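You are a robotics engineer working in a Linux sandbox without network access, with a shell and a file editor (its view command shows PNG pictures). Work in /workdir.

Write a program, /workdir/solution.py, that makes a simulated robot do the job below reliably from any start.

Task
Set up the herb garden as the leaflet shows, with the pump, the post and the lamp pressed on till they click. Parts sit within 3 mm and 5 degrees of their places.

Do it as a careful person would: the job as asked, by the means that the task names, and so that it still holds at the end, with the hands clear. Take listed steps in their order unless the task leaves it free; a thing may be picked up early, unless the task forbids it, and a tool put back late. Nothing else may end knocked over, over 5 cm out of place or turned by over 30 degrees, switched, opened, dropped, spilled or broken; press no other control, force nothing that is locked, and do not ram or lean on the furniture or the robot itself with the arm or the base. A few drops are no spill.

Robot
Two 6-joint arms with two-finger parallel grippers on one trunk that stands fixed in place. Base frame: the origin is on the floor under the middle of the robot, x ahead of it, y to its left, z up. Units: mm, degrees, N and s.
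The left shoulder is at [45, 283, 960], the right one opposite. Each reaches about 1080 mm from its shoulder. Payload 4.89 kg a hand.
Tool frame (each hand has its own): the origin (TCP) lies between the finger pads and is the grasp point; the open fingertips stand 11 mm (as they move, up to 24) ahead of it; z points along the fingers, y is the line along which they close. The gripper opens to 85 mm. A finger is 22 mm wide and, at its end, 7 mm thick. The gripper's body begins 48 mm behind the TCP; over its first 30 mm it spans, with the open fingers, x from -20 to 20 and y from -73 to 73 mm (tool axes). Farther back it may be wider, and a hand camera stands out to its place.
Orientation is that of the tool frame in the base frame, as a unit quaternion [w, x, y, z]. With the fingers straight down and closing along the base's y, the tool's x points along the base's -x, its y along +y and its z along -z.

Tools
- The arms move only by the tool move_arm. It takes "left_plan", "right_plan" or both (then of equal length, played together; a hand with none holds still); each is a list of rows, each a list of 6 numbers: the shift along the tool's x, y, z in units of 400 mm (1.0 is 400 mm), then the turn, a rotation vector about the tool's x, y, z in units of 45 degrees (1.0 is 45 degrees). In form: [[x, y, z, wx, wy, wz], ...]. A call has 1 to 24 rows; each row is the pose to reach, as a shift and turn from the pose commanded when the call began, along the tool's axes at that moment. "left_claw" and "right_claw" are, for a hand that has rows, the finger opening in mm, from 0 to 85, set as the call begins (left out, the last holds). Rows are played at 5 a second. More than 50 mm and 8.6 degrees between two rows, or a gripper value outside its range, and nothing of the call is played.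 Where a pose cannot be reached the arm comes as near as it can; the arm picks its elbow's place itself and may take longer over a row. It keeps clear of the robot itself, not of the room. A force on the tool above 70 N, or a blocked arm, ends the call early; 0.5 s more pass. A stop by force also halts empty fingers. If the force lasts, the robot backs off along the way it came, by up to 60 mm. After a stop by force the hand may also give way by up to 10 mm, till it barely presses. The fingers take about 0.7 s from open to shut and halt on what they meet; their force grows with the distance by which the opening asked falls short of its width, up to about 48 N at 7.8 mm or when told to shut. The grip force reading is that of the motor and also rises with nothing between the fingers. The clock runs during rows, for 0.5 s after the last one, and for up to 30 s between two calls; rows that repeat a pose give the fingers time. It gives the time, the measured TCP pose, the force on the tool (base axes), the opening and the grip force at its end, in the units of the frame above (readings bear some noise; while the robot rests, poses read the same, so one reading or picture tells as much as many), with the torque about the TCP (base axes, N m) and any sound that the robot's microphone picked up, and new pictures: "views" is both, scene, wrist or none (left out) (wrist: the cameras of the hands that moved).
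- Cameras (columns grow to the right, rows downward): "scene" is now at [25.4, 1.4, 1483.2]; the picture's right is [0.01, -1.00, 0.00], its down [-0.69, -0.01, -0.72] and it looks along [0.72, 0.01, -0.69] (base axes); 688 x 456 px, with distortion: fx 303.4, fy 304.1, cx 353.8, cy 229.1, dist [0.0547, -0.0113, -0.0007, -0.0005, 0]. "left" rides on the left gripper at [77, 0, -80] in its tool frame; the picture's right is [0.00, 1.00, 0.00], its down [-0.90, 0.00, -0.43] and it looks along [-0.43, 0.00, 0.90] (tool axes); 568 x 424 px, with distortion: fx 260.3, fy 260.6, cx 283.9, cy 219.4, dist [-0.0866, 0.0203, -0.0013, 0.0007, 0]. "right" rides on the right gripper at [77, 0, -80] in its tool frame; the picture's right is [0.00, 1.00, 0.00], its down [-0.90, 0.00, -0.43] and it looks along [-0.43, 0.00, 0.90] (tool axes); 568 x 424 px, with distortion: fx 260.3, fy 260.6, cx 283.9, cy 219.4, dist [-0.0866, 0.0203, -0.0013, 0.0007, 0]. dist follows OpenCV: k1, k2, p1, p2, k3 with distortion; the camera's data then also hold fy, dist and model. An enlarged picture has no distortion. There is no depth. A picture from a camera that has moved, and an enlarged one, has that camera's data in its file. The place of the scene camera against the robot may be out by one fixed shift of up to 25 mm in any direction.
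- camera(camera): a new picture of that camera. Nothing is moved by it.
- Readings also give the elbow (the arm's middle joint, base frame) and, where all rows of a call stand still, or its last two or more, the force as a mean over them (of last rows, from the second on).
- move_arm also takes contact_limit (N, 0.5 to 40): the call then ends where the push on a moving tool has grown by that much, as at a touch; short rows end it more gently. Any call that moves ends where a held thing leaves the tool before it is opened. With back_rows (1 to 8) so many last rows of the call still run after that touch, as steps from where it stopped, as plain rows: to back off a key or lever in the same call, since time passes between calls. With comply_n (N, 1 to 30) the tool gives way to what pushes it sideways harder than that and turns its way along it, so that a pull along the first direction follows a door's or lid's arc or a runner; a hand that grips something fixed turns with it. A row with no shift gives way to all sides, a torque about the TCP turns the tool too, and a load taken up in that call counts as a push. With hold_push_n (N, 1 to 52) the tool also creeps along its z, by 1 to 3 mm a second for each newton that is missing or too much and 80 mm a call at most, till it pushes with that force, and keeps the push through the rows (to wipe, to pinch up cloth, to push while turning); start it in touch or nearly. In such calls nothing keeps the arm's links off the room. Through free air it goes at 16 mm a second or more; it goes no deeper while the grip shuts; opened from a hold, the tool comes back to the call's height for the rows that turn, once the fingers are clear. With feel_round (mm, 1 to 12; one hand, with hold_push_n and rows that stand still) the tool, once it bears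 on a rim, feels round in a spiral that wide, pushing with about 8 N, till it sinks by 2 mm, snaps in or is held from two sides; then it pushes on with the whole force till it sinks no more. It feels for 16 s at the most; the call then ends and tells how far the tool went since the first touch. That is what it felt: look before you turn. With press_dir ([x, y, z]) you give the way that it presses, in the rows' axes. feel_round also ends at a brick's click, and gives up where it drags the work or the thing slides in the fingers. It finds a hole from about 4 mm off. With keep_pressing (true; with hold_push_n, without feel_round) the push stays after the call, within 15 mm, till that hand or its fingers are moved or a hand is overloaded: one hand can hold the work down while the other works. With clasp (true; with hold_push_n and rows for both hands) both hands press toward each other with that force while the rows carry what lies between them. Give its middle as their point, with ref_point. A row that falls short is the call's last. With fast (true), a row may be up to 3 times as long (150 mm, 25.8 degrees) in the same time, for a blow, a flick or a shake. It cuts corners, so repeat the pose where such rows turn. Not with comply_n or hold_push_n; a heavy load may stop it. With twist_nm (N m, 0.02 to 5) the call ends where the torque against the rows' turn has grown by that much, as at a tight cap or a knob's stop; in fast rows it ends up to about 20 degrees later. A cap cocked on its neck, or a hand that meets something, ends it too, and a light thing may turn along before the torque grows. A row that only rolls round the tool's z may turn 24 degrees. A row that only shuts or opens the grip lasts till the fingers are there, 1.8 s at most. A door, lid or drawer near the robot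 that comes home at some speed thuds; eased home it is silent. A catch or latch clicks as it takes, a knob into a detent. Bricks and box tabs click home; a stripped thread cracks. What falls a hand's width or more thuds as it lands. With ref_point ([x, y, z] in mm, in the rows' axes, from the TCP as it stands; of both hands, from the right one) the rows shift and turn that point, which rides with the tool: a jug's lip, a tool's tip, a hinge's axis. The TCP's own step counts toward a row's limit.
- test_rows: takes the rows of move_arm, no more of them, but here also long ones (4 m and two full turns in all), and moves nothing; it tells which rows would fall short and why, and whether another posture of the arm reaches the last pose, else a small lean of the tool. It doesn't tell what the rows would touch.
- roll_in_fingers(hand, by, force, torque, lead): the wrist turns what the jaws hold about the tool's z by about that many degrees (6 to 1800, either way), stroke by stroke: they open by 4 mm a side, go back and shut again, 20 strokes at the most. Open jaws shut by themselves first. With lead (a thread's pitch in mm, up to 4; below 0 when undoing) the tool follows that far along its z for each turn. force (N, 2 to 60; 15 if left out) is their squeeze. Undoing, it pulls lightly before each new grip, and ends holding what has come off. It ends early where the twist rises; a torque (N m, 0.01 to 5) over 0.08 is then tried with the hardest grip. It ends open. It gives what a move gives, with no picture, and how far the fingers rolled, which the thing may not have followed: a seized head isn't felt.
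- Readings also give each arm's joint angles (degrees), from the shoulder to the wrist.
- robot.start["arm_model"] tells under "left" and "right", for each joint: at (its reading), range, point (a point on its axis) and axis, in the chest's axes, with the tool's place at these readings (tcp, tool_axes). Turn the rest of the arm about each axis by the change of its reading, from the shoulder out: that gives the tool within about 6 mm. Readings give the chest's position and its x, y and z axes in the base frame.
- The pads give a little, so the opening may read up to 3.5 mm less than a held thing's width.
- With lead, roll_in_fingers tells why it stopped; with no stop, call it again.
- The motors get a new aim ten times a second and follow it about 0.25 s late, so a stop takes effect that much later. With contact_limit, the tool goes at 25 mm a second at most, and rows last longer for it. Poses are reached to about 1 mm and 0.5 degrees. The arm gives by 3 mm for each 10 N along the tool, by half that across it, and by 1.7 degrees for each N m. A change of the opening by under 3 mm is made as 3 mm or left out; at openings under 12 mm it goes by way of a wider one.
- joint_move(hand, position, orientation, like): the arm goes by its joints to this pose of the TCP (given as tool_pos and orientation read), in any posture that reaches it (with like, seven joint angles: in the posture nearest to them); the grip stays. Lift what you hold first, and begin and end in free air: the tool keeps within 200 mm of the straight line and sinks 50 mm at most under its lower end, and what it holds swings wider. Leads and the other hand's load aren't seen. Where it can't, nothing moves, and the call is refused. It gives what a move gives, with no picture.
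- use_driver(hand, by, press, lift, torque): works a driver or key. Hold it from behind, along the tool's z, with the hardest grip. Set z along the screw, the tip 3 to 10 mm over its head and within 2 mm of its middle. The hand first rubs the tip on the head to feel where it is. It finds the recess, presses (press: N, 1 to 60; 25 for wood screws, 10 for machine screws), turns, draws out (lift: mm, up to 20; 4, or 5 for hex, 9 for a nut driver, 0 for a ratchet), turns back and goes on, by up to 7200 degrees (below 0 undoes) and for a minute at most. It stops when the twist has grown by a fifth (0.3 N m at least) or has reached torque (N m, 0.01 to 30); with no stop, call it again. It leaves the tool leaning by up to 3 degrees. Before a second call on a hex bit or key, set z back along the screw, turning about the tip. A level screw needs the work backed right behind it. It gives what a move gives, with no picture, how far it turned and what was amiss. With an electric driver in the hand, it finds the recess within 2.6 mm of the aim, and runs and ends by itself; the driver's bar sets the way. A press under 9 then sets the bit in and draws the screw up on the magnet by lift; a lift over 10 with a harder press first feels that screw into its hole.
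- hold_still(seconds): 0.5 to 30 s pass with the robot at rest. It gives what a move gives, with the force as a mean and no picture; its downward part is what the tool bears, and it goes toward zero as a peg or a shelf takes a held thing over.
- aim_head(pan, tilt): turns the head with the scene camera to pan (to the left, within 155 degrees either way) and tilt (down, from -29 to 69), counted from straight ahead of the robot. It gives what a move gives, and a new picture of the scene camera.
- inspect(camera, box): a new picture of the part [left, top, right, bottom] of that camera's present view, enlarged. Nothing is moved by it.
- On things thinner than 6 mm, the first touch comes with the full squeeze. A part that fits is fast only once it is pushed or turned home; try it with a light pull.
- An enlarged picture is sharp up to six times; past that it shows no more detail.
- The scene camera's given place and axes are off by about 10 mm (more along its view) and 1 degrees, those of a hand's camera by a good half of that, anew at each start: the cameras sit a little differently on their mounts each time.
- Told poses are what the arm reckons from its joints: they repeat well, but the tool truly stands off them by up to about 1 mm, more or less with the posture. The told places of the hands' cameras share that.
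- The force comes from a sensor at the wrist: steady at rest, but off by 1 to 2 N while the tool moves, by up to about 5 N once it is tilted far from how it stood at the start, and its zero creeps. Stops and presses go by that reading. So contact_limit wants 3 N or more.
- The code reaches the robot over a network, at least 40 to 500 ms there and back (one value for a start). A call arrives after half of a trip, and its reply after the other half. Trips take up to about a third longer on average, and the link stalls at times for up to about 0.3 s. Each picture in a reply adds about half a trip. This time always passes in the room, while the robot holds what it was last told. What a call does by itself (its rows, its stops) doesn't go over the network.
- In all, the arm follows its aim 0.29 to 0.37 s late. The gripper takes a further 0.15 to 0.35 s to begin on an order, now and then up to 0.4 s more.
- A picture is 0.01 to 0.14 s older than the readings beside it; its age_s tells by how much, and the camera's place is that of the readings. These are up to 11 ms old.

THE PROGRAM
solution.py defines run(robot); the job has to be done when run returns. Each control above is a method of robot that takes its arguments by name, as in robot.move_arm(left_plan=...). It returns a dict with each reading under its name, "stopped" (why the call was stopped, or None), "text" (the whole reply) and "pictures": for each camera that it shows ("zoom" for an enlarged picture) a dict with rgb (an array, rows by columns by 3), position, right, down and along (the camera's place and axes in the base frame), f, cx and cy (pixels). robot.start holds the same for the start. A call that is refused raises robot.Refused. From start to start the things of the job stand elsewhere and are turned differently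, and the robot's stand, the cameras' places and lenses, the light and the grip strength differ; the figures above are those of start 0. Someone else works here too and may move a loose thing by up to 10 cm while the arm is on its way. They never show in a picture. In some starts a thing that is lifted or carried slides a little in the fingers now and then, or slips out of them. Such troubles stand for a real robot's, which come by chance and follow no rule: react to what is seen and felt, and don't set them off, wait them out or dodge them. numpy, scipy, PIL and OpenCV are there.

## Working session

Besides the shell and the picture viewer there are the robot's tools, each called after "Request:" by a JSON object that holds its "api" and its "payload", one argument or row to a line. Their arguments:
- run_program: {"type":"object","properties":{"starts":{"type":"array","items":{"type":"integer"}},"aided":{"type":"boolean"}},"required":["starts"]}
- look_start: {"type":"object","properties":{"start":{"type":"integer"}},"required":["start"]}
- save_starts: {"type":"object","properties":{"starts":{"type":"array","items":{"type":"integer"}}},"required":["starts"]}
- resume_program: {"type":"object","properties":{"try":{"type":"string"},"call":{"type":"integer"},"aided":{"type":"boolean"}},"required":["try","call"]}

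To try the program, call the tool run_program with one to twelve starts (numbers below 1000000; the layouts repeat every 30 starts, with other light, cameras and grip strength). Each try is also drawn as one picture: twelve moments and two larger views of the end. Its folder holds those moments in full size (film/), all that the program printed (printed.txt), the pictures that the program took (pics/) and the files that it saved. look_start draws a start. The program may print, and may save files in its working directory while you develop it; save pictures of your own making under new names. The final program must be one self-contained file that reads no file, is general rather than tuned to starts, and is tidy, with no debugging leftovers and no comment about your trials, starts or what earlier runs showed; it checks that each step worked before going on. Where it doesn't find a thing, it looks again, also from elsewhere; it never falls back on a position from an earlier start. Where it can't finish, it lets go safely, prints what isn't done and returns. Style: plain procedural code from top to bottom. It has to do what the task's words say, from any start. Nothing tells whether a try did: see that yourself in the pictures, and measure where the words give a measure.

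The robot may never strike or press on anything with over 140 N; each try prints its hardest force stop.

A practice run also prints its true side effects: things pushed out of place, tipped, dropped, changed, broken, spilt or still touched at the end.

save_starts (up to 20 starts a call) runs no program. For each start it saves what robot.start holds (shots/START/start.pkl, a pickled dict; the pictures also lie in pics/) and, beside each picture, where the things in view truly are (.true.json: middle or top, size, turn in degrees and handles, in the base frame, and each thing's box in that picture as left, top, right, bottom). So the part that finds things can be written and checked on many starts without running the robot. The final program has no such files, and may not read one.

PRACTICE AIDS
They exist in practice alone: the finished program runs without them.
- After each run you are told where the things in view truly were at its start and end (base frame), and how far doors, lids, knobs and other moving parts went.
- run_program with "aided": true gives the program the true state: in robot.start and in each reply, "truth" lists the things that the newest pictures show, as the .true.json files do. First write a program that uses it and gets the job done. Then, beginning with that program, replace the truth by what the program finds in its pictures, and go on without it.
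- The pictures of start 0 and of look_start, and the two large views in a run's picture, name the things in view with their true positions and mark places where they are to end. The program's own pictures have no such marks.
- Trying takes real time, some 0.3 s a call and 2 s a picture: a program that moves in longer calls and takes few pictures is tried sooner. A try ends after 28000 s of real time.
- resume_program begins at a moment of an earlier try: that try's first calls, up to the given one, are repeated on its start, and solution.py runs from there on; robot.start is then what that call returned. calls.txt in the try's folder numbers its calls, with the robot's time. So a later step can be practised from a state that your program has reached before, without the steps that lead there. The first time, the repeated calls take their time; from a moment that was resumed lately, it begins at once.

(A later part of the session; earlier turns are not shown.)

```bash
cd /workdir; cat src/g_see.py src/h_do.py
```

```text
# ---------------------------------------------------------------- keeping track of the things

COUNT = {'pump': 1, 'cap': 1, 'green': 3, 'yellow': 2, 'plug': 5, 'dome': 5}
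AREA = {'right': ((570, -620), (1100, 60)), 'left': ((570, -60), (1100, 620)), 'middle': ((620, -200), (1050, 280))}
CLOSE = (12, 8, 5, 3, 2, 1.5)       # pixels within which edges are sought, round by round


def calibrate(hand):
    """Find the camera's place on the hand against the bright table, and return that picture."""
    for x, y, lean in ((660, 130, -14), (720, 250, -14), (760, 330, -5)):
        travel(hand, shift(x, y * SIDE[hand], 1040) @ pointing_down(0, lean), 85)
        picture = snap(hand, apply(tool(hand), (0, 0, -5)), 150, fingers=True)
        if match_fingers(picture) > .8:
            return blanked(picture, finger_bodies(tool(hand), 85))
    raise RuntimeError('the %s camera does not show its fingers clearly' % hand)


def overview(hand):
    """Pictures of a hand's half of the table; the last one looks toward the leaflet."""
    if hand == 'right':
        middle, views = (810, -255, 750), [(0, 12, 470), (65, 5, 460), (0, -6, 430), (-65, 5, 460)]
    else:
        middle, views = (800, 370, 750), [(0, 12, 450), (60, 5, 430), (-60, 5, 430)]
    pictures = []
    for target, yaw, lean, distance in [(middle, *view) for view in views] + [((980, 40, 830), -20 * SIDE[hand], 35, 520)]:
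        travel(hand, aimed(target, distance, pointing_down(yaw, lean)), 85)
        pictures.append(snap(hand, target, 1.45 * distance))
    return pictures


def list_parts(pictures, kind, low, high):
    """Renew the list of loose round parts of a kind in an area."""
    forget([t for t in known(kind, fitted=False) if (np.abs(middle_of(kind, t['pose'])[:2] * 2 - low - high) < np.subtract(high, low)).all()])
    for T, score in find_round(pictures, kind, low, high, max(COUNT[kind] - len(known(kind)), 1)):
        others = [box for thing in known(*PROFILE) for box in solids_of(thing['kind'], thing['pose'])]
        if score > .5 and len(known(kind)) < COUNT[kind] and gaps(middle_of(kind, T)[None], others)[0] > 2:
            note(kind, T)


def find_large(pictures, kind, low, high):
    """Renew the pose of the tank, deck, lamp, rack or card; tells whether it was seen clearly."""
    T, score = find_lamp(pictures, low, high) if kind == 'lamp' else find_flat(pictures, kind, low, high)
    forget(known(kind))
    note(kind, T, kind == 'tank')
    return score > .4


def survey():
    note('corner', shift(600, -550, TABLE))
    park('left')
    edge = calibrate('right')
    right = overview('right')
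    park('right')
    calibrate('left')
    left = overview('left')
    learn_colours(right)
    learn_colours(left)
    where('corner')[:] = find_corner(right + [edge])
    note('leaflet', find_leaflet([right[-1], left[-1]], (900, -250), (1300, 350))[0])
    for kind, hand, pictures, area in (('tank', 'left', right + left, AREA['middle']), ('rack', 'right', right, ((650, -430), (950, -130))),
                                       ('card', 'left', left, ((650, 200), (950, 560))), ('deck', 'left', left, ((600, 150), (950, 560))),
                                       ('lamp', 'left', left, ((720, 150), (1080, 580)))):
        find_large(pictures, kind, *area)
    note('post', where('rack') @ HOLDER)
    right = [without(p, known('tank', 'leaflet', 'post')) for p in right]
    for kind in COUNT:
        list_parts(right, kind, *AREA['right'])


def make_way(hand):
    """Park the other hand, so that this one has the table to itself."""
    if norm(tool(OTHER[hand])[:3, 3] - rest_of(OTHER[hand])[:3, 3]) > 20:
        park(OTHER[hand])


def seen_near(hand, kind, spot):
    """Look for loose things of a kind around a spot; tells whether one is there."""
    make_way(hand)
    pictures = look(hand, np.r_[spot[:2], 770], 330, 520, 3)
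    pictures = [without(p, known('leaflet') + known('post', *PROFILE, fitted=True)) for p in pictures]
    return bool(pictures) and seen_in(pictures, kind, spot[:2] - 160, spot[:2] + 160)


def search(hand, kind, spot):
    """Look for loose things of a kind: around a spot, then around the garden, then all over the table."""
    if seen_near(hand, kind, spot) or seen_near(hand, kind, where('tank')[:3, 3]):
        return
    for side in (hand, OTHER[hand]):
        make_way(side)
        if seen_in([without(p, known('tank', 'leaflet')) for p in overview(side)], kind, *AREA[side]):
            return
    if not known(kind, fitted=False):
        raise RuntimeError('no loose %s is to be seen' % kind)


def seen_in(pictures, kind, low, high):
    """Renew what is known of a kind in an area; tells whether a loose one was found there."""
    follow_rack(pictures, low, high)
    if kind in PROFILE:
        before = known(kind)
        list_parts([without(p, known('post')) for p in pictures], kind, low, high)
        return any(all(thing is not old for old in before) for thing in known(kind))
    forget(known(kind))
    if kind == 'post':
        T, score = find_post(pictures, low, high)
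    elif kind == 'lamp':
        T, score = find_lamp(pictures, low, high)
    else:
        T, score = max((find_flat(pictures, kind, low, high, level) for level in (LEVEL['deck'] - 2, LEVEL['tank'] + 8)),
                       key=lambda fit: fit[1])
    if score > .4:
        note(kind, T)
    return score > .4


def follow_rack(pictures, low, high):
    """If the rack has been moved within an area, take that over for it and for all that stood on it."""
    rack = where('rack')
    if (rack[:2, 3] < low).any() or (rack[:2, 3] > high).any():
        return
    T, score = find_flat(pictures, 'rack', rack[:2, 3] - 110, rack[:2, 3] + 110)
    if score > .4 and sum(difference(T, rack)) > 4 and best_fit(pictures, 'rack', [rack], (1, 1, 1, .1, .1, .3))[1] < score - .15:
        change = T @ inv(rack)
        for thing in known('rack', 'post', *PROFILE, fitted=False):
            if (np.abs(apply(inv(rack), thing['pose'][:3, 3])[:2]) < TOPS['rack'][:2]).all():
                thing['pose'] = change @ thing['pose']


def fit_loose(pictures, thing):
    """Fit the pose of a loose thing to close pictures; tells whether it is clearly there."""
    kind, T = thing['kind'], thing['pose']
    if kind in PROFILE:
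        pictures = [unhidden(p, thing) for p in pictures]
        starts = [T]
        if way_up(T) == 'side':
            middle = pose(middle_of(kind, T))
            starts += [middle @ turn('z', 180) @ inv(middle) @ T, T @ shift(0, 0, size_of(kind)[1]) @ turn('x', 180)]
        T = max((settle(pictures, kind, start, CLOSE) for start in starts), key=lambda U: belief(pictures, kind, U))
        clear = belief(pictures, kind, T) > .55 and norm(middle_of(kind, T) - middle_of(kind, thing['pose'])) < 6
    else:
        slack = {'deck': (FREE, FREE, 2, 1, 1, FREE), 'lamp': [FREE] * 3 + [8] * 3, 'post': (4, 4, 1, .5, .5, 4)}[kind]
        T, score = best_fit(pictures, kind, [T], slack, CLOSE)
        clear = score > .45
    if clear:
        thing['pose'] = T
    return clear


def move_garden(name, T):
    change = T @ inv(where(name))
    for thing in known(fitted=True):
        thing['pose'] = change @ thing['pose']


def fit_garden(pictures):
    """Fit the garden's pose to pictures of it; tells whether it is clearly there."""
    name = 'deck' if known('deck', fitted=True) else 'tank'
    pictures = [without(p, known('green', 'yellow', 'plug', 'dome', 'cap', fitted=True)) for p in pictures]
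    T, score = best_fit([without(p, known('post')) for p in pictures], name, [where(name)], LEVELLED, CLOSE)
    if score > .45:
        move_garden(name, T)
        if known('post', fitted=True):
            where('post')[:] = refine(pictures, where('post'), outline_of('post'), (.5, .5, .5, .3, .3, .2), CLOSE[2:])
    return score > .45


def fit_seat(picture, kind):
    """Correct the tank's place by the part of it that is to take a held thing; tells whether that is there."""
    feature = {'pump': 'seat', 'deck': 'tank', 'post': 'socket'}[kind]
    T, score = best_fit([picture], feature, [where('tank')], (.7, .7, .03, .01, .01, .01), CLOSE[1:])
    if score > .4 and kind != 'deck':
        where('tank')[:] = T
    return score > .25


def measure_garden(hand):
    """Take a good look at the garden with the hand that is to work on it, and find it anew if it has been moved."""
    make_way(hand)
    name = 'deck' if known('deck', fitted=True) else 'tank'
    posts = len(known('post', fitted=True))
    for distance in (300, 380, 450):
        centre = where(name)[:3, 3]
        pictures = look(hand, apply(where(name), posts * np.array([0, 50, 80])), distance, 1.4 * distance, 2 + posts)
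        if pictures and fit_garden(pictures):
            return
        if pictures:
            T, score = find_flat(pictures, name, centre[:2] - 160, centre[:2] + 160, centre[2])
            if score > .45:
                move_garden(name, T)
    raise RuntimeError('the tank is not to be seen')


def fit_load(picture, trust=.1):
    """Check the pose of a held thing in the fingers, and change it where another fits better by more than trust."""
    load = HELD[picture['hand']]
    kind = load['kind']
    pads = picture['tool'] @ shift(0, 0, fingertip(load['width']) - 7)
    held = inv(pads) @ picture['tool'] @ load['pose']
    outline = moved(outline_of(kind), held)
    picture = coarser(picture, (pads @ held)[:3, 3], 1.5 if kind in PROFILE else 2.5)

    def fitted(start, slack, reaches):
        T = refine([picture], pads @ start, outline, slack, reaches)
        score = support([picture], T, outline)
        if kind in PROFILE:
            score = (2 * score + contrast([picture], kind, T @ held)) / 3
        return score - .007 * sum(difference(pads, T)), T

    score, T = fitted(np.eye(4), (.5, .3, .3, .2, .4, .2) if kind in PROFILE else (1, .5, .4, .5, 1, 1), (4, 3, 2, 1.5))
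    pitches, play_in_pitch = ([0], .3) if kind == 'dome' else (range(-10, 11, 5), 3)     # a clear dome's tilt does not show
    slid = [fitted(shift(x, 0, z) @ turn('y', pitch), (2, .2, 2, .2, play_in_pitch, .2), CLOSE[2:])
            for x, z, pitch in grid((-3, 0, 3), (0, 5), pitches)]
    score, T = max([(score + trust, T)] + slid, key=lambda fit: fit[0])
    if score > .35:
        load['pose'] = inv(picture['tool']) @ T @ held
    return score

# ---------------------------------------------------------------- handling

CLICKS = ('pump', 'post', 'lamp')
# How far over its place a thing that has found its opening may first bear, and the pushes that send it home.
SEAT = {'pump': 6.8, 'post': 30, 'lamp': 12, 'cap': 9, 'plug': 12}
PUSHES = {'pump': (24, 32, 40, 48), 'post': (24, 32, 40, 48), 'lamp': (24, 32, 40, 48), 'deck': (6,), 'cap': (20, 32, 46),
          'plug': (22, 34, 46)}


def clasp(hand, kind, T, width):
    """Shut the fingers on a thing that stands at T; tells whether they have it."""
    ask = width - SQUEEZE[kind] if kind in SQUEEZE else 0
    set_grip(hand, ask)
    least = max(ask + .6, width - 6)
    if not least < opening(hand) < width + 4:
        return False
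    held = inv(tool(hand)) @ T
    if kind in PROFILE:     # the jaws draw its axis to their middle
        along = (shift(0, 0, fingertip(width) - 7) - held)[:3, 3] @ held[:3, 2]
        held[1, 3] = -along * held[1, 2]
    HELD[hand] = {'kind': kind, 'pose': held, 'width': width, 'least': least, 'from': T}
    return True


def release(hand):
    """Open the fingers a little and draw them up. Returns the pose at which the thing was let go."""
    load, here = HELD.pop(hand), tool(hand)
    play(hand, [here] * 4 + [backed(here, distance) for distance in (6, 16, 28, 42, 55, 55)], load['width'] + 10)
    return here @ load['pose']


def choose(things, place):
    """The hand and the thing that are easiest to begin with; what lies on the garden comes first."""
    best = (-np.inf,)
    for thing in [t for t in things if t['pose'][2, 3] > LEVEL['tank']] or things:
        near = 'left' if thing['pose'][1, 3] > 60 else 'right'
        for hand in (near, OTHER[near]):
            merit = hold_options(hand, thing, place)[3].max() - 3 * (way_up(thing['pose']) != 'top') - 4 * (hand != near)
            best = max(best, (merit, hand, thing), key=lambda option: option[0])
            if merit > 0:
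                break
        if best[0] > 6:
            break
    return best[1:]


def pick(hand, thing, place):
    """Take a thing up, after a last look at it from just above."""
    kind = thing['kind']
    make_way(hand)
    pictures = []
    if kind in ('deck', 'lamp') or way_up(thing['pose']) != 'top':
        span = 200 if kind in PROFILE else 380
        pictures = look(hand, middle_of(kind, thing['pose']), span / 3 + 170, span, 2)
        if not (pictures and fit_loose(pictures, thing)):
            return False
    tools, widths, spreads, merits = hold_options(hand, thing, place)
    k = merits.argmax()
    if merits[k] < -25:
        raise RuntimeError('there is no room to take the %s' % kind)
    travel(hand, backed(thing['pose'] @ tools[k], 55), widths[k] + spreads[k])
    if not fit_loose(pictures + [snap(hand, middle_of(kind, thing['pose']), 200)], thing):
        return False
    goal = thing['pose'] @ tools[k]
    play(hand, [backed(goal, distance) for distance in (*range(44, -1, -4), 0)], contact_limit=6)
    if difference(tool(hand), goal)[0] > 4 or not clasp(hand, kind, thing['pose'], widths[k]):
        set_grip(hand, widths[k] + spreads[k])
        slide(hand, backed(tool(hand), 55), 12)
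        return False
    forget([thing])
    slide(hand, raised(tool(hand), 50 if kind == 'post' else 30), 6)
    return True


def press(hand, force, **options):
    down = tool(hand)[:3, :3].T @ -UP
    reply = act('move_arm', **{hand + '_plan': [[0] * 6] * 7}, hold_push_n=force, press_dir=down.tolist(), **options)
    check_grip(hand, reply['stopped'])


def clicked():
    return any('snap' in sound or 'click' in sound for sound in NOW['sounds'])


def best_twist(hand, kind, hole):
    """How to turn a held thing about its own axis for its place, so that the hand has room and a view."""
    load = HELD[hand]
    poses, room = placings(hand, kind, place_of(kind, hole), inv(load['pose']), load['width'])
    spins, now = wrist_spin(hand, poses), wrist_spin(hand, tool(hand)[None])
    view = view_of(place_of(kind, hole)[:3, 3], raised(poses, HOVER[kind]), obstacles()) * (kind == 'pump')
    k = np.argmax(np.minimum(room, 6) + .15 * view - .004 * np.abs(spins - now) - .03 * np.maximum(np.abs(spins) - 130, 0))
    if room[k] < -20:
        raise RuntimeError('the %s hand cannot bring the %s to its place' % (hand, kind))
    return symmetries(kind)[k]


def line_up(hand, kind, hole, trust):
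    """Bring the held thing just over its place by what the hand's camera shows. Returns the tool's pose for the place."""
    load = HELD[hand]

    def goal():
        return place_of(kind, hole) @ twist @ inv(load['pose'])

    def view(span):
        picture = snap(hand, apply(place_of(kind, hole), (0, 0, HOVER[kind])), span)
        fit_load(picture, trust)
        return without_load(picture)

    for last in (False, False, True):
        twist = best_twist(hand, kind, hole)
        planned = goal()
        travel(hand, raised(planned, ARRIVAL[kind]))
        picture = view(260 if kind in SUNK else 400)
        seen = kind == 'lamp' or (fit_seat(picture, kind) if kind == 'deck' else fit_garden([picture]))     # the lamp hides it all
        if not (seen or last):
            measure_garden(hand)
        elif sum(difference(planned, goal())) < 8:
            break
    if kind in ('pump', 'post'):
        slide(hand, raised(goal(), HOVER[kind]))
        fit_seat(view(180), kind)
    slide(hand, raised(goal(), HOVER[kind] - 4))
    return goal()


def lower(hand, kind, goal):
    """Lower a held thing until it bears. Returns how high it then stands; what clicks has to meet something."""
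    end = {'green': 2, 'yellow': 2, 'plug': 8}.get(kind, -8 if kind in CLICKS else -2)
    touched = slide(hand, raised(goal, end), 2.6, contact_limit=8 if kind == 'post' else 4)
    return (tool(hand) - goal)[2, 3] if touched or kind not in CLICKS else np.inf


def insert(hand, kind, hole):
    """Lower the held thing into its place; what clicks is pressed until it does."""
    make_way(hand)
    seat = SEAT.get(kind, 4.5)
    for attempt in range(3):
        goal = line_up(hand, kind, hole, .03 if attempt or kind == 'post' else .12)
        NOW['sounds'].clear()
        height = lower(hand, kind, goal)
        if seat < height < np.inf and kind in ('pump', 'deck', 'cap', 'lamp'):
            press(hand, 9, feel_round=3 + attempt)
            height = (tool(hand) - goal)[2, 3] - 1
        elif attempt:
            for hop in ring(0, 1.2 + attempt, 6)[:, :3]:
                if seat < height < np.inf:
                    slide(hand, raised(pose(hop) @ goal, HOVER[kind] - 4), 4)
                    height = lower(hand, kind, pose(hop) @ goal)
        if height <= seat:
            for force in PUSHES[kind] if kind in CLICKS + ('deck',) else ():
                if not clicked():
                    press(hand, force)
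            return
        slide(hand, raised(tool(hand), (goal - tool(hand))[2, 3] + HOVER[kind] + 10), 8)
        if height == np.inf:
            break
    raise RuntimeError('the %s does not go into its place' % kind)


def tamp(hand, kind, hole):
    """Press on the top of a thing with the shut fingers, harder and harder; tells whether it went home."""
    top = {'post': (0, 0, 200), 'lamp': (0, 80, -1.5)}.get(kind) or (0, 0, size_of(kind)[1])
    balls = gripper_balls(0)
    lows = balls[:, :3] @ tool(hand)[:3, :3].T - balls[:, 3:] * UP
    tip = lows[lows[:, 2] < lows[:, 2].min() + 1].mean(0)
    goal = pose(apply(place_of(kind, hole), top) - tip, tool(hand)[:3, :3])
    slide(hand, raised(goal, 24), 6, grip=0)
    slide(hand, raised(goal, -3), 2, contact_limit=3)
    for force in PUSHES[kind]:
        press(hand, force)
        height = (tool(hand) - goal)[2, 3]
        if clicked() or height < (-5 if kind in CLICKS else 0):
            break
    slide(hand, raised(goal, 45), 10)
    return clicked() if kind in CLICKS else -5 < height < 2


def place_of(kind, hole):
    if kind == 'lamp':
        return where('post') @ pose(np.subtract(PLACE['lamp'], PLACE['post']))
    if hole is None:
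        return where('tank') @ pose(PLACE[kind])
    return where('deck') @ shift(*hole, -SUNK[kind])


def hand_over(giver, place):
    """Pass a part that is held by its side or foot to the other hand, which takes it by its top."""
    taker, load = OTHER[giver], HELD[giver]
    kind = load['kind']
    fit_load(snap(giver, apply(tool(giver), middle_of(kind, load['pose'])), 150))
    shown, hold, width = meeting(giver, place)
    travel(giver, shown @ inv(load['pose']))
    travel(taker, tool(giver) @ load['pose'] @ shift(0, 0, 110) @ hold, width + 14)
    for distance in (70, 35):
        T = tool(giver) @ load['pose']
        slide(taker, T @ shift(0, 0, distance) @ hold)
        picture = blanked(snap(taker, middle_of(kind, T), 150), finger_bodies(tool(giver), opening(giver)))
        seen = refine([picture], T, outline_of(kind), (3, 3, 2, 2, 2, FIXED), (16,) + CLOSE)
        load['pose'] = inv(tool(giver)) @ seen
        check_grip(giver)
    slide(taker, seen @ hold, 4, contact_limit=6)
    if difference(tool(taker), seen @ hold)[0] > 4 or not clasp(taker, kind, seen, width):
        set_grip(taker, width + 14)
        slide(taker, seen @ shift(0, 0, 110) @ hold, 12)
        raise RuntimeError('the %s hand does not get hold of the %s' % (taker, kind))
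    del HELD[giver]
    set_grip(giver, load['width'] + 16)
    slide(giver, tool(giver) @ shift(0, 0, -110), 12)
    return taker


def meeting(giver, place):
    """Where to show the held part, and the other hand's hold on it, so that the two hands stay well apart."""
    taker, load = OTHER[giver], HELD[giver]
    kind, giving = load['kind'], inv(load['pose'])
    tools, widths, awkward = holds(kind)
    mine, theirs = gripper_balls(load['width'] + 12), gripper_balls(widths[0] + 14)
    apart = np.array([(norm(apply(hold, theirs[:, :3])[:, None] - apply(giving, mine[:, :3]), axis=2) - theirs[:, 3:] - mine[:, 3]).min()
                      for hold in tools])
    ease = np.minimum(apart, 12) - .15 * awkward + 2 * np.minimum(placeable(taker, kind, place, tools, widths) - 5, 0)
    spots = grid((620, 700, 780), (-200, -100, 0, 100), (930, 1000))
    turns = [pointing_down(SIDE[taker] * yaw, lean) @ turn('z', spin) for yaw in (50, 70, 90) for lean in (40, 55, 70, 85) for spin in range(0, 360, 30)]
    poses = np.array([pose(spot) @ A for spot in spots for A in turns])
    poses = poses[reachable(giver, poses, 20, 150) & reachable(giver, poses @ shift(0, 0, -110), 5)]
    poses = poses[clearance(giver, poses, mine, obstacles() + [CLUTTER]) > 25]
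    best = (-np.inf,)
    for k in np.argsort(-ease)[:16]:
        near, far = (poses @ load['pose'] @ shift(0, 0, distance) @ tools[k] for distance in (0, 110))
        merit = ease[k] - .1 * np.maximum(angle_between(near[:, :3, 2], -UP), angle_between(poses[:, :3, 2], -UP))
        merit -= .02 * poses[:, 2, 3] + .01 * np.abs(wrist_spin(taker, near)) + .005 * np.abs(wrist_spin(giver, poses))
        merit += .1 * np.minimum(SIDE[giver] * near[:, 1, 2] * 100 - 50, 0) - .004 * np.abs(poses[:, 0, 3] - 760)
        merit -= 100 * ~(reachable(taker, near, 20, 150) & reachable(taker, far, 5, 160))
        merit -= 100 * (clearance(taker, near, theirs, obstacles() + [CLUTTER]) < 25)
        best = max(best, (merit.max(), poses[merit.argmax()] @ load['pose'], tools[k], widths[k]), key=lambda option: option[0])
    if best[0] < -100:
        raise RuntimeError('the hands cannot meet')
    return best[1:]
```

```bash
cd /workdir; cat src/i_run.py; cat dev/rec.py; cat dev/lib.py; cat tr.sh draw.sh sheet.sh resume.sh dev.sh build.sh; ls runs
```

```text
# ---------------------------------------------------------------- bringing the tank within reach

def strain_at(places, usable):
    """For tank poses, how awkward the hands' poses will be when they fit the parts."""
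    strains = [least_strain(hand, kind, places @ pose(PLACE[kind]), *usable[kind]) - free
               for hand, kind, free in (('left', 'deck', 24), ('right', 'post', 24), ('left', 'lamp', 26))]
    tools, _, awkward = holds('green')
    strains += [least_strain(hand, 'pump', places @ pose(PLACE['pump']), tools[::24], awkward[::24]) - 12 for hand in SIDE]
    holes = [least_strain('right', 'green', places @ shift(*hole, -44), tools[::24], awkward[::24]) for hole in HOLES + [FILL_HOLE]]
    return np.maximum(strains + [np.max(holes, 0) - 24], 0).sum(0)


def tank_path(goal):
    start = where('tank')
    angle = yaw_of(inv(start) @ goal)
    return np.array([flat(start[:3, 3] + k * (goal - start)[:3, 3], yaw_of(start) + k * angle) for k in np.linspace(0, 1, 9)])


def tank_hold(goal):
    """The easiest hold by the socket that carries the tank to goal: awkwardness, hand, hold and width."""
    best, path = (99,), tank_path(goal)
    for hand in SIDE:
        solids = obstacles(known('tank'))
        for hold, width, awkward in zip(*holds('tank')):
            poses = path @ hold
            if awkward < best[0] and np.abs(np.diff(wrist_spin(hand, poses))).max() < 90 \
                    and room_at(hand, poses, width, 16, solids).min() > 5:
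                best = (awkward, hand, hold, width)
    return best


def better_place():
    """The nearest free place for the tank from which all parts can be fitted with ease, or None if it may stay."""
    usable = {}
    for hand, kind in (('left', 'deck'), ('right', 'post'), ('left', 'lamp')):
        merits = hold_options(hand, known(kind)[0])[3]
        tools, _, awkward = holds(kind)
        usable[kind] = tools[merits > merits.max() - 9], awkward[merits > merits.max() - 9]
    start = where('tank')
    moves = grid(range(-240, 61, 20), range(-140, 141, 20), range(-60, 61, 15))
    costs = 8 + .06 * norm(moves[:, :2], axis=1) + .2 * np.abs(moves[:, 2])
    solids = obstacles(known('tank'))[1:] + [solid(where('corner'), (-490, 0, 0), (500, 3000, 3000))]
    balls = balls_of('tank', np.eye(4))[:, :3]
    room = min(gaps(apply(start, balls), solids).min() - 5, 15)
    least, best = strain_at(start[None], usable)[0], None
    for (x, y, angle), cost in zip(moves[np.argsort(costs)], np.sort(costs)):
        goal = shift(x, y, 0) @ start @ turn('z', angle)
        if cost < least and gaps(apply(goal, balls), solids).min() > 26:
            cost += strain_at(goal[None], usable)[0]
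            if cost < least and min(gaps(apply(T, balls), solids).min() for T in raised(tank_path(goal), 8)) > room:
                cost += .2 * tank_hold(goal)[0] + 1000 * (tank_hold(goal)[0] > 36)
                least, best = min((least, best), (cost, goal), key=lambda option: option[0])
    return best


def shift_tank():
    """Carry the empty tank a little way, just clear of the table, if the arms cannot serve it where it stands."""
    goal = better_place()
    if goal is None:
        return
    _, hand, hold, width = tank_hold(goal)
    measure_garden(hand)
    travel(hand, backed(where('tank') @ hold, 55), width + 16)
    fit_garden([snap(hand, apply(where('tank'), SOCKET), 300)])
    slide(hand, where('tank') @ hold, 4, contact_limit=6)
    if difference(tool(hand), where('tank') @ hold)[0] < 4 and clasp(hand, 'tank', where('tank'), width):
        slide(hand, raised(tool(hand), 14), 3)
        slide(hand, raised(goal @ hold, 12), 8)
        slide(hand, raised(goal @ hold, -3), 2)
        move_garden('tank', release(hand))
        where('tank')[:] = flat((*where('tank')[:2, 3], LEVEL['tank']), yaw_of(where('tank')))
    else:
        slide(hand, backed(tool(hand), 55), 12, grip=width + 16)
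    measure_garden(hand)


# ---------------------------------------------------------------- the job

STEPS = ([('pump', None), ('deck', None)] + list(zip(['green'] * 3 + ['yellow'] * 2, HOLES)) + [('plug', hole) for hole in HOLES]
         + [('dome', hole) for hole in HOLES] + [('cap', FILL_HOLE), ('post', None), ('lamp', None)])


def sits(hand, kind, hole):
    """Look whether a thing that has been let go sits in its place. Returns its pose, or None."""
    shown = {'plug': 54, 'post': 36}.get(kind, SUNK.get(kind, -999))

    def outline(eye):
        rows = outline_of(kind)(eye)
        return rows[rows[:, 2] >= shown - .1]

    place = place_of(kind, hole)
    target = apply(place, (0, 0, 170 if kind == 'post' else max(shown, 0)))
    slack = (1, 1, 1, .5, .5, FIXED if kind in PROFILE else 1)
    for close in (True, False) if kind in SUNK else (False,):
        pictures = [snap(hand, target, 200)] if close else look(hand, target, 260, 200 if kind in PROFILE else 380, 2)
        if pictures:
            T = refine(pictures, place, outline, slack, CLOSE[1:])
            off = apply(T @ inv(place), target) - target
            if support(pictures, T, outline) > .45 and max(norm(off[:2]), abs(off[2])) < 3 and difference(T, place)[1] < 4:
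                return T
    return None


def free_spot(hand):
    """The nearest tool pose that puts what a hand holds on the bare table."""
    here = tool(hand)
    balls = np.vstack([gripper_balls(85), load_balls(hand)])
    drop = (apply(here, balls[:, :3])[:, 2] - balls[:, 3]).min() - TABLE
    poses = np.array([shift(x - here[0, 3], y - here[1, 3], -drop) @ here for x, y in grid(range(680, 1000, 20), range(-500, 500, 20))])
    room = np.minimum(clearance(hand, poses, balls, surroundings(hand)[1:]), 30) - .02 * norm(poses[:, :3, 3] - here[:3, 3], axis=1)
    return poses[np.argmax(room - 100 * ~(reachable(hand, poses, 5) & reachable(hand, raised(poses, 100), 5)))]


def set_down(hand):
    """Put a held thing down: a large one back where it came from, a small one on the table."""
    load = HELD[hand]
    goal = load['from'] @ inv(load['pose']) if load['kind'] not in PROFILE and load['from'][2, 3] < 800 else free_spot(hand)
    try:
        travel(hand, raised(goal, 60))
        slide(hand, raised(goal, -4), 3, contact_limit=6)
    except RuntimeError:
        if hand not in HELD:
            return
        slide(hand, raised(tool(hand), TABLE - tool(hand)[2, 3]), 4, contact_limit=5)
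    note(load['kind'], release(hand))


def is_home(hand, thing, hole):
    """Press a thing home where it needs that, and check that it sits in its place."""
    kind = thing['kind']
    if kind in CLICKS and clicked() or kind in ('plug', 'cap') + CLICKS and tamp(hand, kind, hole):
        return True
    T = sits(hand, kind, hole)
    if T is not None:
        thing['pose'] = T
    return T is not None


def fit(kind, hole):
    """One step of the leaflet: fetch a thing, put it in its place and see that it sits there."""
    hand = 'left' if kind in ('deck', 'lamp') else 'right'
    spot = None if known(kind, fitted=False) else np.mean(AREA[hand], 0)
    for _ in range(6):
        try:
            if spot is not None:
                search(hand, kind, spot)
            hand, thing = choose(known(kind, fitted=False), place_of(kind, hole))
            spot = middle_of(kind, thing['pose'])
            if kind in ('deck', 'lamp'):
                measure_garden(hand)
            if not pick(hand, thing, place_of(kind, hole)):
                continue
            if way_up(thing['pose']) != 'top':
                hand = hand_over(hand, place_of(kind, hole))
            insert(hand, kind, hole)
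            thing = note(kind, release(hand))
            if is_home(hand, thing, hole):
                thing.update(pose=thing['pose'] if kind == 'deck' else place_of(kind, hole), fitted=True)
                return
            spot = middle_of(kind, thing['pose'])
        except (RuntimeError, NOW['robot'].Refused) as trouble:
            print('Trying again, as', trouble)
            spot = None if HELD else tool(hand)[:3, 3]
            for holder in list(HELD):
                set_down(holder)
            if spot is None and not known(kind, fitted=False):
                spot = tool(hand)[:3, 3]
    raise RuntimeError('the %s could not be fitted' % kind)


def run(robot):
    NOW.update(robot.start, robot=robot, sounds=[])
    MOUNT.update(left=DRAWN_MOUNT, right=DRAWN_MOUNT)
    done = 0
    try:
        survey()
        shift_tank()
        for kind, hole in STEPS:
            fit(kind, hole)
            done += 1
        print('The herb garden is set up.')
    except (RuntimeError, robot.Refused) as trouble:
        print('Stopped, as %s. Not fitted: %s.' % (trouble, ', '.join(kind for kind, _ in STEPS[done:])))
    for hand in SIDE:
        try:
            if hand in HELD:
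                set_down(hand)
            park(hand)
        except (RuntimeError, robot.Refused) as trouble:
            print('The %s hand stays where it is, as %s.' % (hand, trouble))

import pickle, time as _time, traceback
from PIL import Image
np.set_printoptions(precision=1, suppress=True, linewidth=200)
class Rec:
    def __init__(s, robot):
        s.r = robot; s.start = robot.start; s.Refused = robot.Refused; s.n = globals().get('FIRST', 0); s.last = dict(robot.start)
        s.keep('start', {}, robot.start)
    def keep(s, name, kw, r):
        d = {k: v for k, v in r.items() if k not in('pictures',)}
        d['pictures'] = {c: {a: b for a, b in p.items() if a != 'rgb'} for c, p in (r.get('pictures') or {}).items()}
        for c, p in (r.get('pictures') or {}).items():
            fn = f'p{s.n:03d}_{c}.png'; d['pictures'][c]['file'] = fn
            Image.fromarray(p['rgb']).save(fn, compress_level=1)
        d['state'] = {k: v for k, v in {**s.last, **d}.items() if k.startswith(('left_', 'right_')) or k == 'time'}
        d['first'] = globals().get('FIRST', 0); d['mem'] = (MOUNT, WOOD, THINGS, HELD)
        with open('log.pkl', 'ab') as f: pickle.dump((name, kw, d), f)
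        if (r.get('stopped') and 'as much as was asked' not in r['stopped']) or r.get('heard'): say('  !', name, 'stopped=%s' % str(r.get('stopped'))[11:60], [s.last.get(h + '_tool_pos') and np.array(r[h + '_tool_pos']) for h in SIDE if h + '_plan' in kw], 'heard=%s' % r.get('heard'))
        s.n += 1
    def __getattr__(s, name):
        f = getattr(s.r, name)
        def g(**kw):
            if s.n > LIMIT[0] or sum(TROUBLE) > LIMIT[1]: raise SystemError('dev stop')
            r = f(**kw); s.keep(name, kw, r)
            s.last.update({k: v for k, v in r.items() if k != 'pictures'})
            return r
        return g
DEPTH = [0]; LIMIT = [1100, 4]; TROUBLE = []
def say(*a):
    with open('trace.txt', 'a') as f: print('%3d %4.0f' % (getattr(NOW.get('robot'), 'n', 0), NOW.get('time', 0)), ' ' * DEPTH[0] + ' '.join(map(str, a)), file=f)
def brief(v):
    if isinstance(v, np.ndarray) and v.shape == (4, 4): return '<%.1f %.1f %.1f y%.1f t%.1f>' % (*v[:3, 3], yaw_of(v), angle_between(v[:3, 2], UP))
    if isinstance(v, dict): return 'pic' if 'rgb' in v else v['kind'] + brief(v['pose'])
    if isinstance(v, (list, tuple)): return '[' + ' '.join(map(brief, v[:4])) + ']'
    if isinstance(v, (float, np.floating)): return '%.2f' % v
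    return '' if callable(v) else str(v)
def traced(name, enter=True, extra=None):
    f = globals()[name]
    def g(*a, **k):
        if name == 'fit': TROUBLE.clear()
        if name == 'search': TROUBLE.append(1)
        if enter: say(name, *map(brief, a))
        DEPTH[0] += 1
        try: r = f(*a, **k)
        finally: DEPTH[0] -= 1
        if r is not None or extra: say('=' + name, brief(r), extra(*a) if extra else '')
        return r
    globals()[name] = g
def vec(D): return np.r_[D[:3,3],Rotation.from_matrix(D[:3,:3]).as_rotvec(degrees=True)]
def state(hand, *a): return '%s F%s w%.1f g%.0f' % (brief(tool(hand)), np.array(NOW[hand + '_wrist_force']), opening(hand), NOW[hand + '_gripper_force'])
LAST = {}
def keeping(name):
    f = globals()[name]
    def g(*a, **k):
        LAST[name] = f(*a, **k); return LAST[name]
    globals()[name] = g
for _n in ('support', 'belief', 'best_fit', 'refine'): keeping(_n)
for _n in ('fit', 'search', 'pick', 'hand_over', 'insert', 'measure_garden', 'set_down', 'shift_tank'): traced(_n)
for _n in ('choose', 'better_place', 'meeting', 'match_fingers', 'line_up'): traced(_n, False)
for _n in ('clasp', 'press', 'release', 'tamp'): traced(_n, False, state)
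traced('find_large', False, lambda p, k, *a: '%s %s' % (k, brief(LAST['best_fit'])))
traced('list_parts', False, lambda p, k, *a: brief(known(k, fitted=False)))
traced('fit_loose', False, lambda p, t: '%s s%.2f b%.2f' % (brief(t), LAST['support'], LAST.get('belief', 0)))
traced('fit_garden', False, lambda *a: brief(LAST['best_fit']))
traced('fit_seat', False, lambda *a: brief(LAST['best_fit']))
traced('lower', False, state)
traced('seen_near')
traced('fit_load', False, lambda p, *a: brief(HELD[p['hand']]))
keeping('sits')
traced('sits', False, lambda h, k, hole: 's%.2f %s' % (LAST['support'], vec(inv(place_of(k, hole)) @ (LAST['refine'] if LAST['sits'] is None else LAST['sits']))))
_run = run
def run(robot):
    try: _run(Rec(robot))
    except Exception: say(traceback.format_exc()); print(traceback.format_exc()[-200:])
    print('cpu %.0f' % _time.process_time())
import sys,glob,pickle,os,time; sys.path.insert(0,'/workdir/dev')
from PIL import Image
from mont import mont
for f in sorted(glob.glob('/workdir/src/*.py')): exec(compile(open(f).read(),f,'exec'))
np.set_printoptions(precision=2,suppress=True,linewidth=170)
def log(run):
    out=[]
    with open(run+'/log.pkl','rb') as f:
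        while True:
            try: out.append(pickle.load(f))
            except EOFError: return [out[0]]*out[0][2].get('first',0)+out
def pic(run,L,i):
    n,kw,d=L[i]; p=dict(d['pictures']['zoom']); p['rgb']=np.array(Image.open(run+'/'+p['file']))
    NOW.update(d['state']); q=prepared(kw['camera'],p); q['told']=pose(p['position'],np.c_[p['right'],p['down'],p['along']])@inv(DRAWN_MOUNT); q['call']=i; q['state']=d['state']; return q
def pics(run):
    L=log(run); return [pic(run,L,i) for i,(n,kw,d) in enumerate(L) if n=='inspect' and kw['camera']!='scene']
def truths(run):
    seen={}
    for n,kw,d in log(run):
        for t in d.get('truth') or []: seen[(t['name'],tuple(t['centre']))]=t
    return list(seen.values())
def u8(p): return np.clip(p['rgb'],0,255).astype('u1')
def dots(im,p,P,col=(255,0,255),k=1):
    for u,v in (project(p,P)+.5)*k-.5:
        if abs(u)<1e4 and abs(v)<1e4: cv2.circle(im,(int(u*8),int(v*8)),5,col,-1,cv2.LINE_AA,3)
    return im
RUNS={s:'/workdir/runs/%03d_start%d'%(14 if s==0 else 15 if s<=10 else 16 if s<=20 else 17,s) for s in range(30)}
TR=pickle.load(open('/workdir/dev/truth.pkl','rb'))
def tr(s,name): return [t for t in TR[s] if name in t['name']]
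def vec(D): return np.r_[D[:3,3],Rotation.from_matrix(D[:3,:3]).as_rotvec(degrees=True)]
def mv(h): return vec(inv(DRAWN_MOUNT)@MOUNT[h])
def plane(p,T,w,h,res=2,g=20):
    u,v=np.meshgrid(np.arange(-w*res,w*res+1)/res,-np.arange(-h*res,h*res+1)/res)
    im=np.nan_to_num(sample(p['rgb'],project(p,apply(T,np.stack([u,v,0*u],-1))))).astype('u1'); o=im.copy()
    if not g: return im
    for a in range(-(w//g)*g,w+1,g):
        cv2.line(o,(int((a+w)*res),0),(int((a+w)*res),9999),(255,0,255) if a==0 else (0,255,255),1); cv2.putText(im,str(a),(int((a+w)*res)+1,10),0,.33,(255,0,0))
    for a in range(-(h//g)*g,h+1,g):
        cv2.line(o,(0,int((h-a)*res)),(9999,int((h-a)*res)),(255,0,255) if a==0 else (0,255,255),1); cv2.putText(im,str(a),(0,int((h-a)*res)-1),0,.33,(255,0,0))
    return (.7*im+.3*o).astype('u1')
def tri(obs):
    M=0;b=0
    for p,uv in obs:
        C=camera(p); d=unit(C[:3,:3]@np.r_[(np.array(uv)-p['centre'])/p['f'],1]); N=np.eye(3)-np.outer(d,d); M=M+N; b=b+N@C[:3,3]
    return np.linalg.solve(M,b)
def onz(p,uv,z):
    C=camera(p); d=C[:3,:3]@np.r_[(np.array(uv)-p['centre'])/p['f'],1]; return C[:3,3]+d*(z-C[2,3])/d[2]
def calib(s,P): match_fingers(P[0]); match_fingers(P[9])
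def u8(p): return np.clip(np.nan_to_num(p['rgb'],nan=128),0,255).astype('u1')
def survey(s):
    P=pics(RUNS[s]); calib(s,P)
    return [p if i in(0,9) else blanked(p,finger_bodies(p['tool'],85)) for i,p in enumerate(P)]

def overlay(p,kind,T,span=110,size=220,extra=()):
    c=project(p,middle_of(kind,T)); k=size/(span*p['f']/norm(camera(p)[:3,3]-T[:3,3]))
    M=np.array([[k,0,size/2-k*c[0]],[0,k,size/2-k*c[1]]]); im=cv2.warpAffine(u8(p),M,(size,size),flags=cv2.INTER_CUBIC)
    for kind,T,col in [(kind,T,(255,0,255))]+list(extra):
        rows=outline_of(kind)(apply(inv(T),camera(p)[:3,3]))
        for u,v in project(p,apply(T,rows[:,:3]))@M[:,:2].T+M[:,2]:
            if abs(u)<1e4 and abs(v)<1e4: cv2.circle(im,(int(u*8),int(v*8)),5,col,-1,cv2.LINE_AA,3)
    return im

def restore(L,i):
    d=L[i][2]; m,w,t,h=d['mem']; MOUNT.update(m); WOOD.update(w); THINGS[:]=t; HELD.clear(); HELD.update(h); NOW.update(d['state'])
def shot(run,L,i):
    restore(L,i); p=pic(run,L,i); h=p['hand']; return blanked(p,finger_bodies(tool(h),opening(h)))
def setup(s):
    W,Pa=pickle.load(open('/workdir/dev/w%d.pkl'%s,'rb')); THINGS[:]=[{'kind':k,'pose':T,'fitted':k=='tank'} for k,T in W.items()]+Pa
    for h in SIDE: NOW[h+'_tool_pos']=[490,340*SIDE[h],1090]; NOW[h+'_orientation']=[0,0,1,0]; NOW[h+'_opening']=85
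def sheet(run,calls,cols=3,scale=.75,out='/workdir/v/a.png'):
    fs=[f for c in calls for f in sorted(glob.glob('%s/p%03d_*.png'%(run,c)))]
    save([cv2.putText(np.array(Image.open(f).convert('RGB')),os.path.basename(f)[1:4],(5,25),0,.8,(255,0,0),2) for f in fs],cols,scale,out)
def save(ims,cols=3,scale=1,out='/workdir/v/a.png'):
    if os.path.exists(out): os.remove(out)
    h=max(i.shape[0] for i in ims); w=max(i.shape[1] for i in ims); M=np.zeros((-(-len(ims)//cols)*h,cols*w,3),'u1')
    for k,i in enumerate(ims): M[k//cols*h:k//cols*h+i.shape[0],k%cols*w:k%cols*w+i.shape[1]]=i
    Image.fromarray(cv2.resize(M,None,fx=scale,fy=scale,interpolation=cv2.INTER_AREA)).save(out)
def drawn(run,L,i,after=True):
    restore(L,i); p=pic(run,L,i); im=u8(p); im=(255*(im/255.)**.7).astype('u1'); h=p['hand']; restore(L,min(i+after,len(L)-1))
    items=[(t['kind'],t['pose'],(255,0,255)) for t in THINGS if t['kind'] not in('corner','leaflet','card','rack')]
    if h in HELD: items.append((HELD[h]['kind'],p['tool']@HELD[h]['pose'],(0,255,0)))
    for kind,T,col in items:
        rows=outline_of(kind)(apply(inv(T),camera(p)[:3,3])); P=apply(T,rows[:,:3]); dots(im,p,P[apply(inv(camera(p)),P)[:,2]>10],col)
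    return cv2.putText(im,str(i),(5,25),0,.8,(255,0,0),2)
#!/bin/bash
# tr.sh run from to
awk -v a=$2 -v b=$3 '$1>=a && $1<=b && $1 ~ /^[0-9]+$/' /workdir/runs/$1/trace.txt | cut -c1-${4:-150}
#!/bin/bash
# draw.sh cols scale run:call ...
c=$1; s=$2; shift 2
python3 -c "
exec(open('/workdir/dev/lib.py').read()); ims=[]
for a in '$*'.split():
    r,cs=a.split(':'); r=sorted(glob.glob('/workdir/runs/'+r))[-1]; L=log(r); ims+=[drawn(r,L,int(c)) for c in cs.split(',')]
save(ims,$c,$s)"
#!/bin/bash
# sheet.sh runprefix cols scale calls...
r=$(ls -d /workdir/runs/$1 | tail -1); c=$2; s=$3; shift 3
python3 -c "exec(open('/workdir/dev/lib.py').read()); sheet('$r',[int(v) for v in '$*'.split()],$c,$s)"
#!/bin/bash
# resume.sh run call [extra files]
cd /workdir; r=$1; c=$2; shift 2
python3 - <<P
exec(open('/workdir/dev/lib.py').read())
import base64
L=log('/workdir/runs/$r'); first=0; d=L[min($c-first+1,len(L)-1)][2]
lens={h:{k:v for k,v in p.items() if k in('f','cx','cy')} for h,p in log(sorted(glob.glob('/workdir/runs/*_'+'$r'.split('_')[1]+'/p000_left.png'))[-1][:-14])[0][2]['pictures'].items()}
open('/workdir/dev/mem.py','w').write('''
import base64
def survey():
    (m, w, t, h), lens, state = pickle.loads(base64.b64decode(%r))
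    MOUNT.update(m); WOOD.update(w); THINGS[:] = t; HELD.update(h)
    for k, v in state.items(): NOW.setdefault(k, v)
    NOW['robot'].start = dict(NOW['robot'].start, pictures={k: dict(p, rgb=np.zeros((424, 568, 3))) for k, p in lens.items()})
    STEPS[:len(known(fitted=True)) - 1] = []
def shift_tank(): pass
FIRST = $c
''' % base64.b64encode(pickle.dumps((d['mem'],lens,L[$c-first][2]['state']))))
P
./dev.sh dev/mem.py "$@"
#!/bin/bash
cd /workdir; ./build.sh src/*.py dev/rec.py "$@"
#!/bin/bash
# ./build.sh files... -> solution.py
cd /workdir; cat "$@" > solution.py; python3 -m py_compile solution.py
003_start0
004_start0
005_start14
005_start20
005_start6
006_start0
007_start0
008_start0
008_start1
008_start12
008_start23
008_start3
008_start8
009_start0
010_start0
011_start0
012_start0
013_start10
013_start20
014_start0
015_start1
015_start10
015_start2
015_start3
015_start4
015_start5
015_start6
015_start7
015_start8
015_start9
016_start11
016_start12
016_start13
016_start14
016_start15
016_start16
016_start17
016_start18
016_start19
016_start20
017_start21
017_start22
017_start23
017_start24
017_start25
017_start26
017_start27
017_start28
017_start29
018_start0
019_start0
020_start2
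020_start29
020_start5
021_start2
021_start29
022_start2
023_start2
023_start29
023_start9
024_start9
025_start9
026_start34
026_start36
026_start40
```

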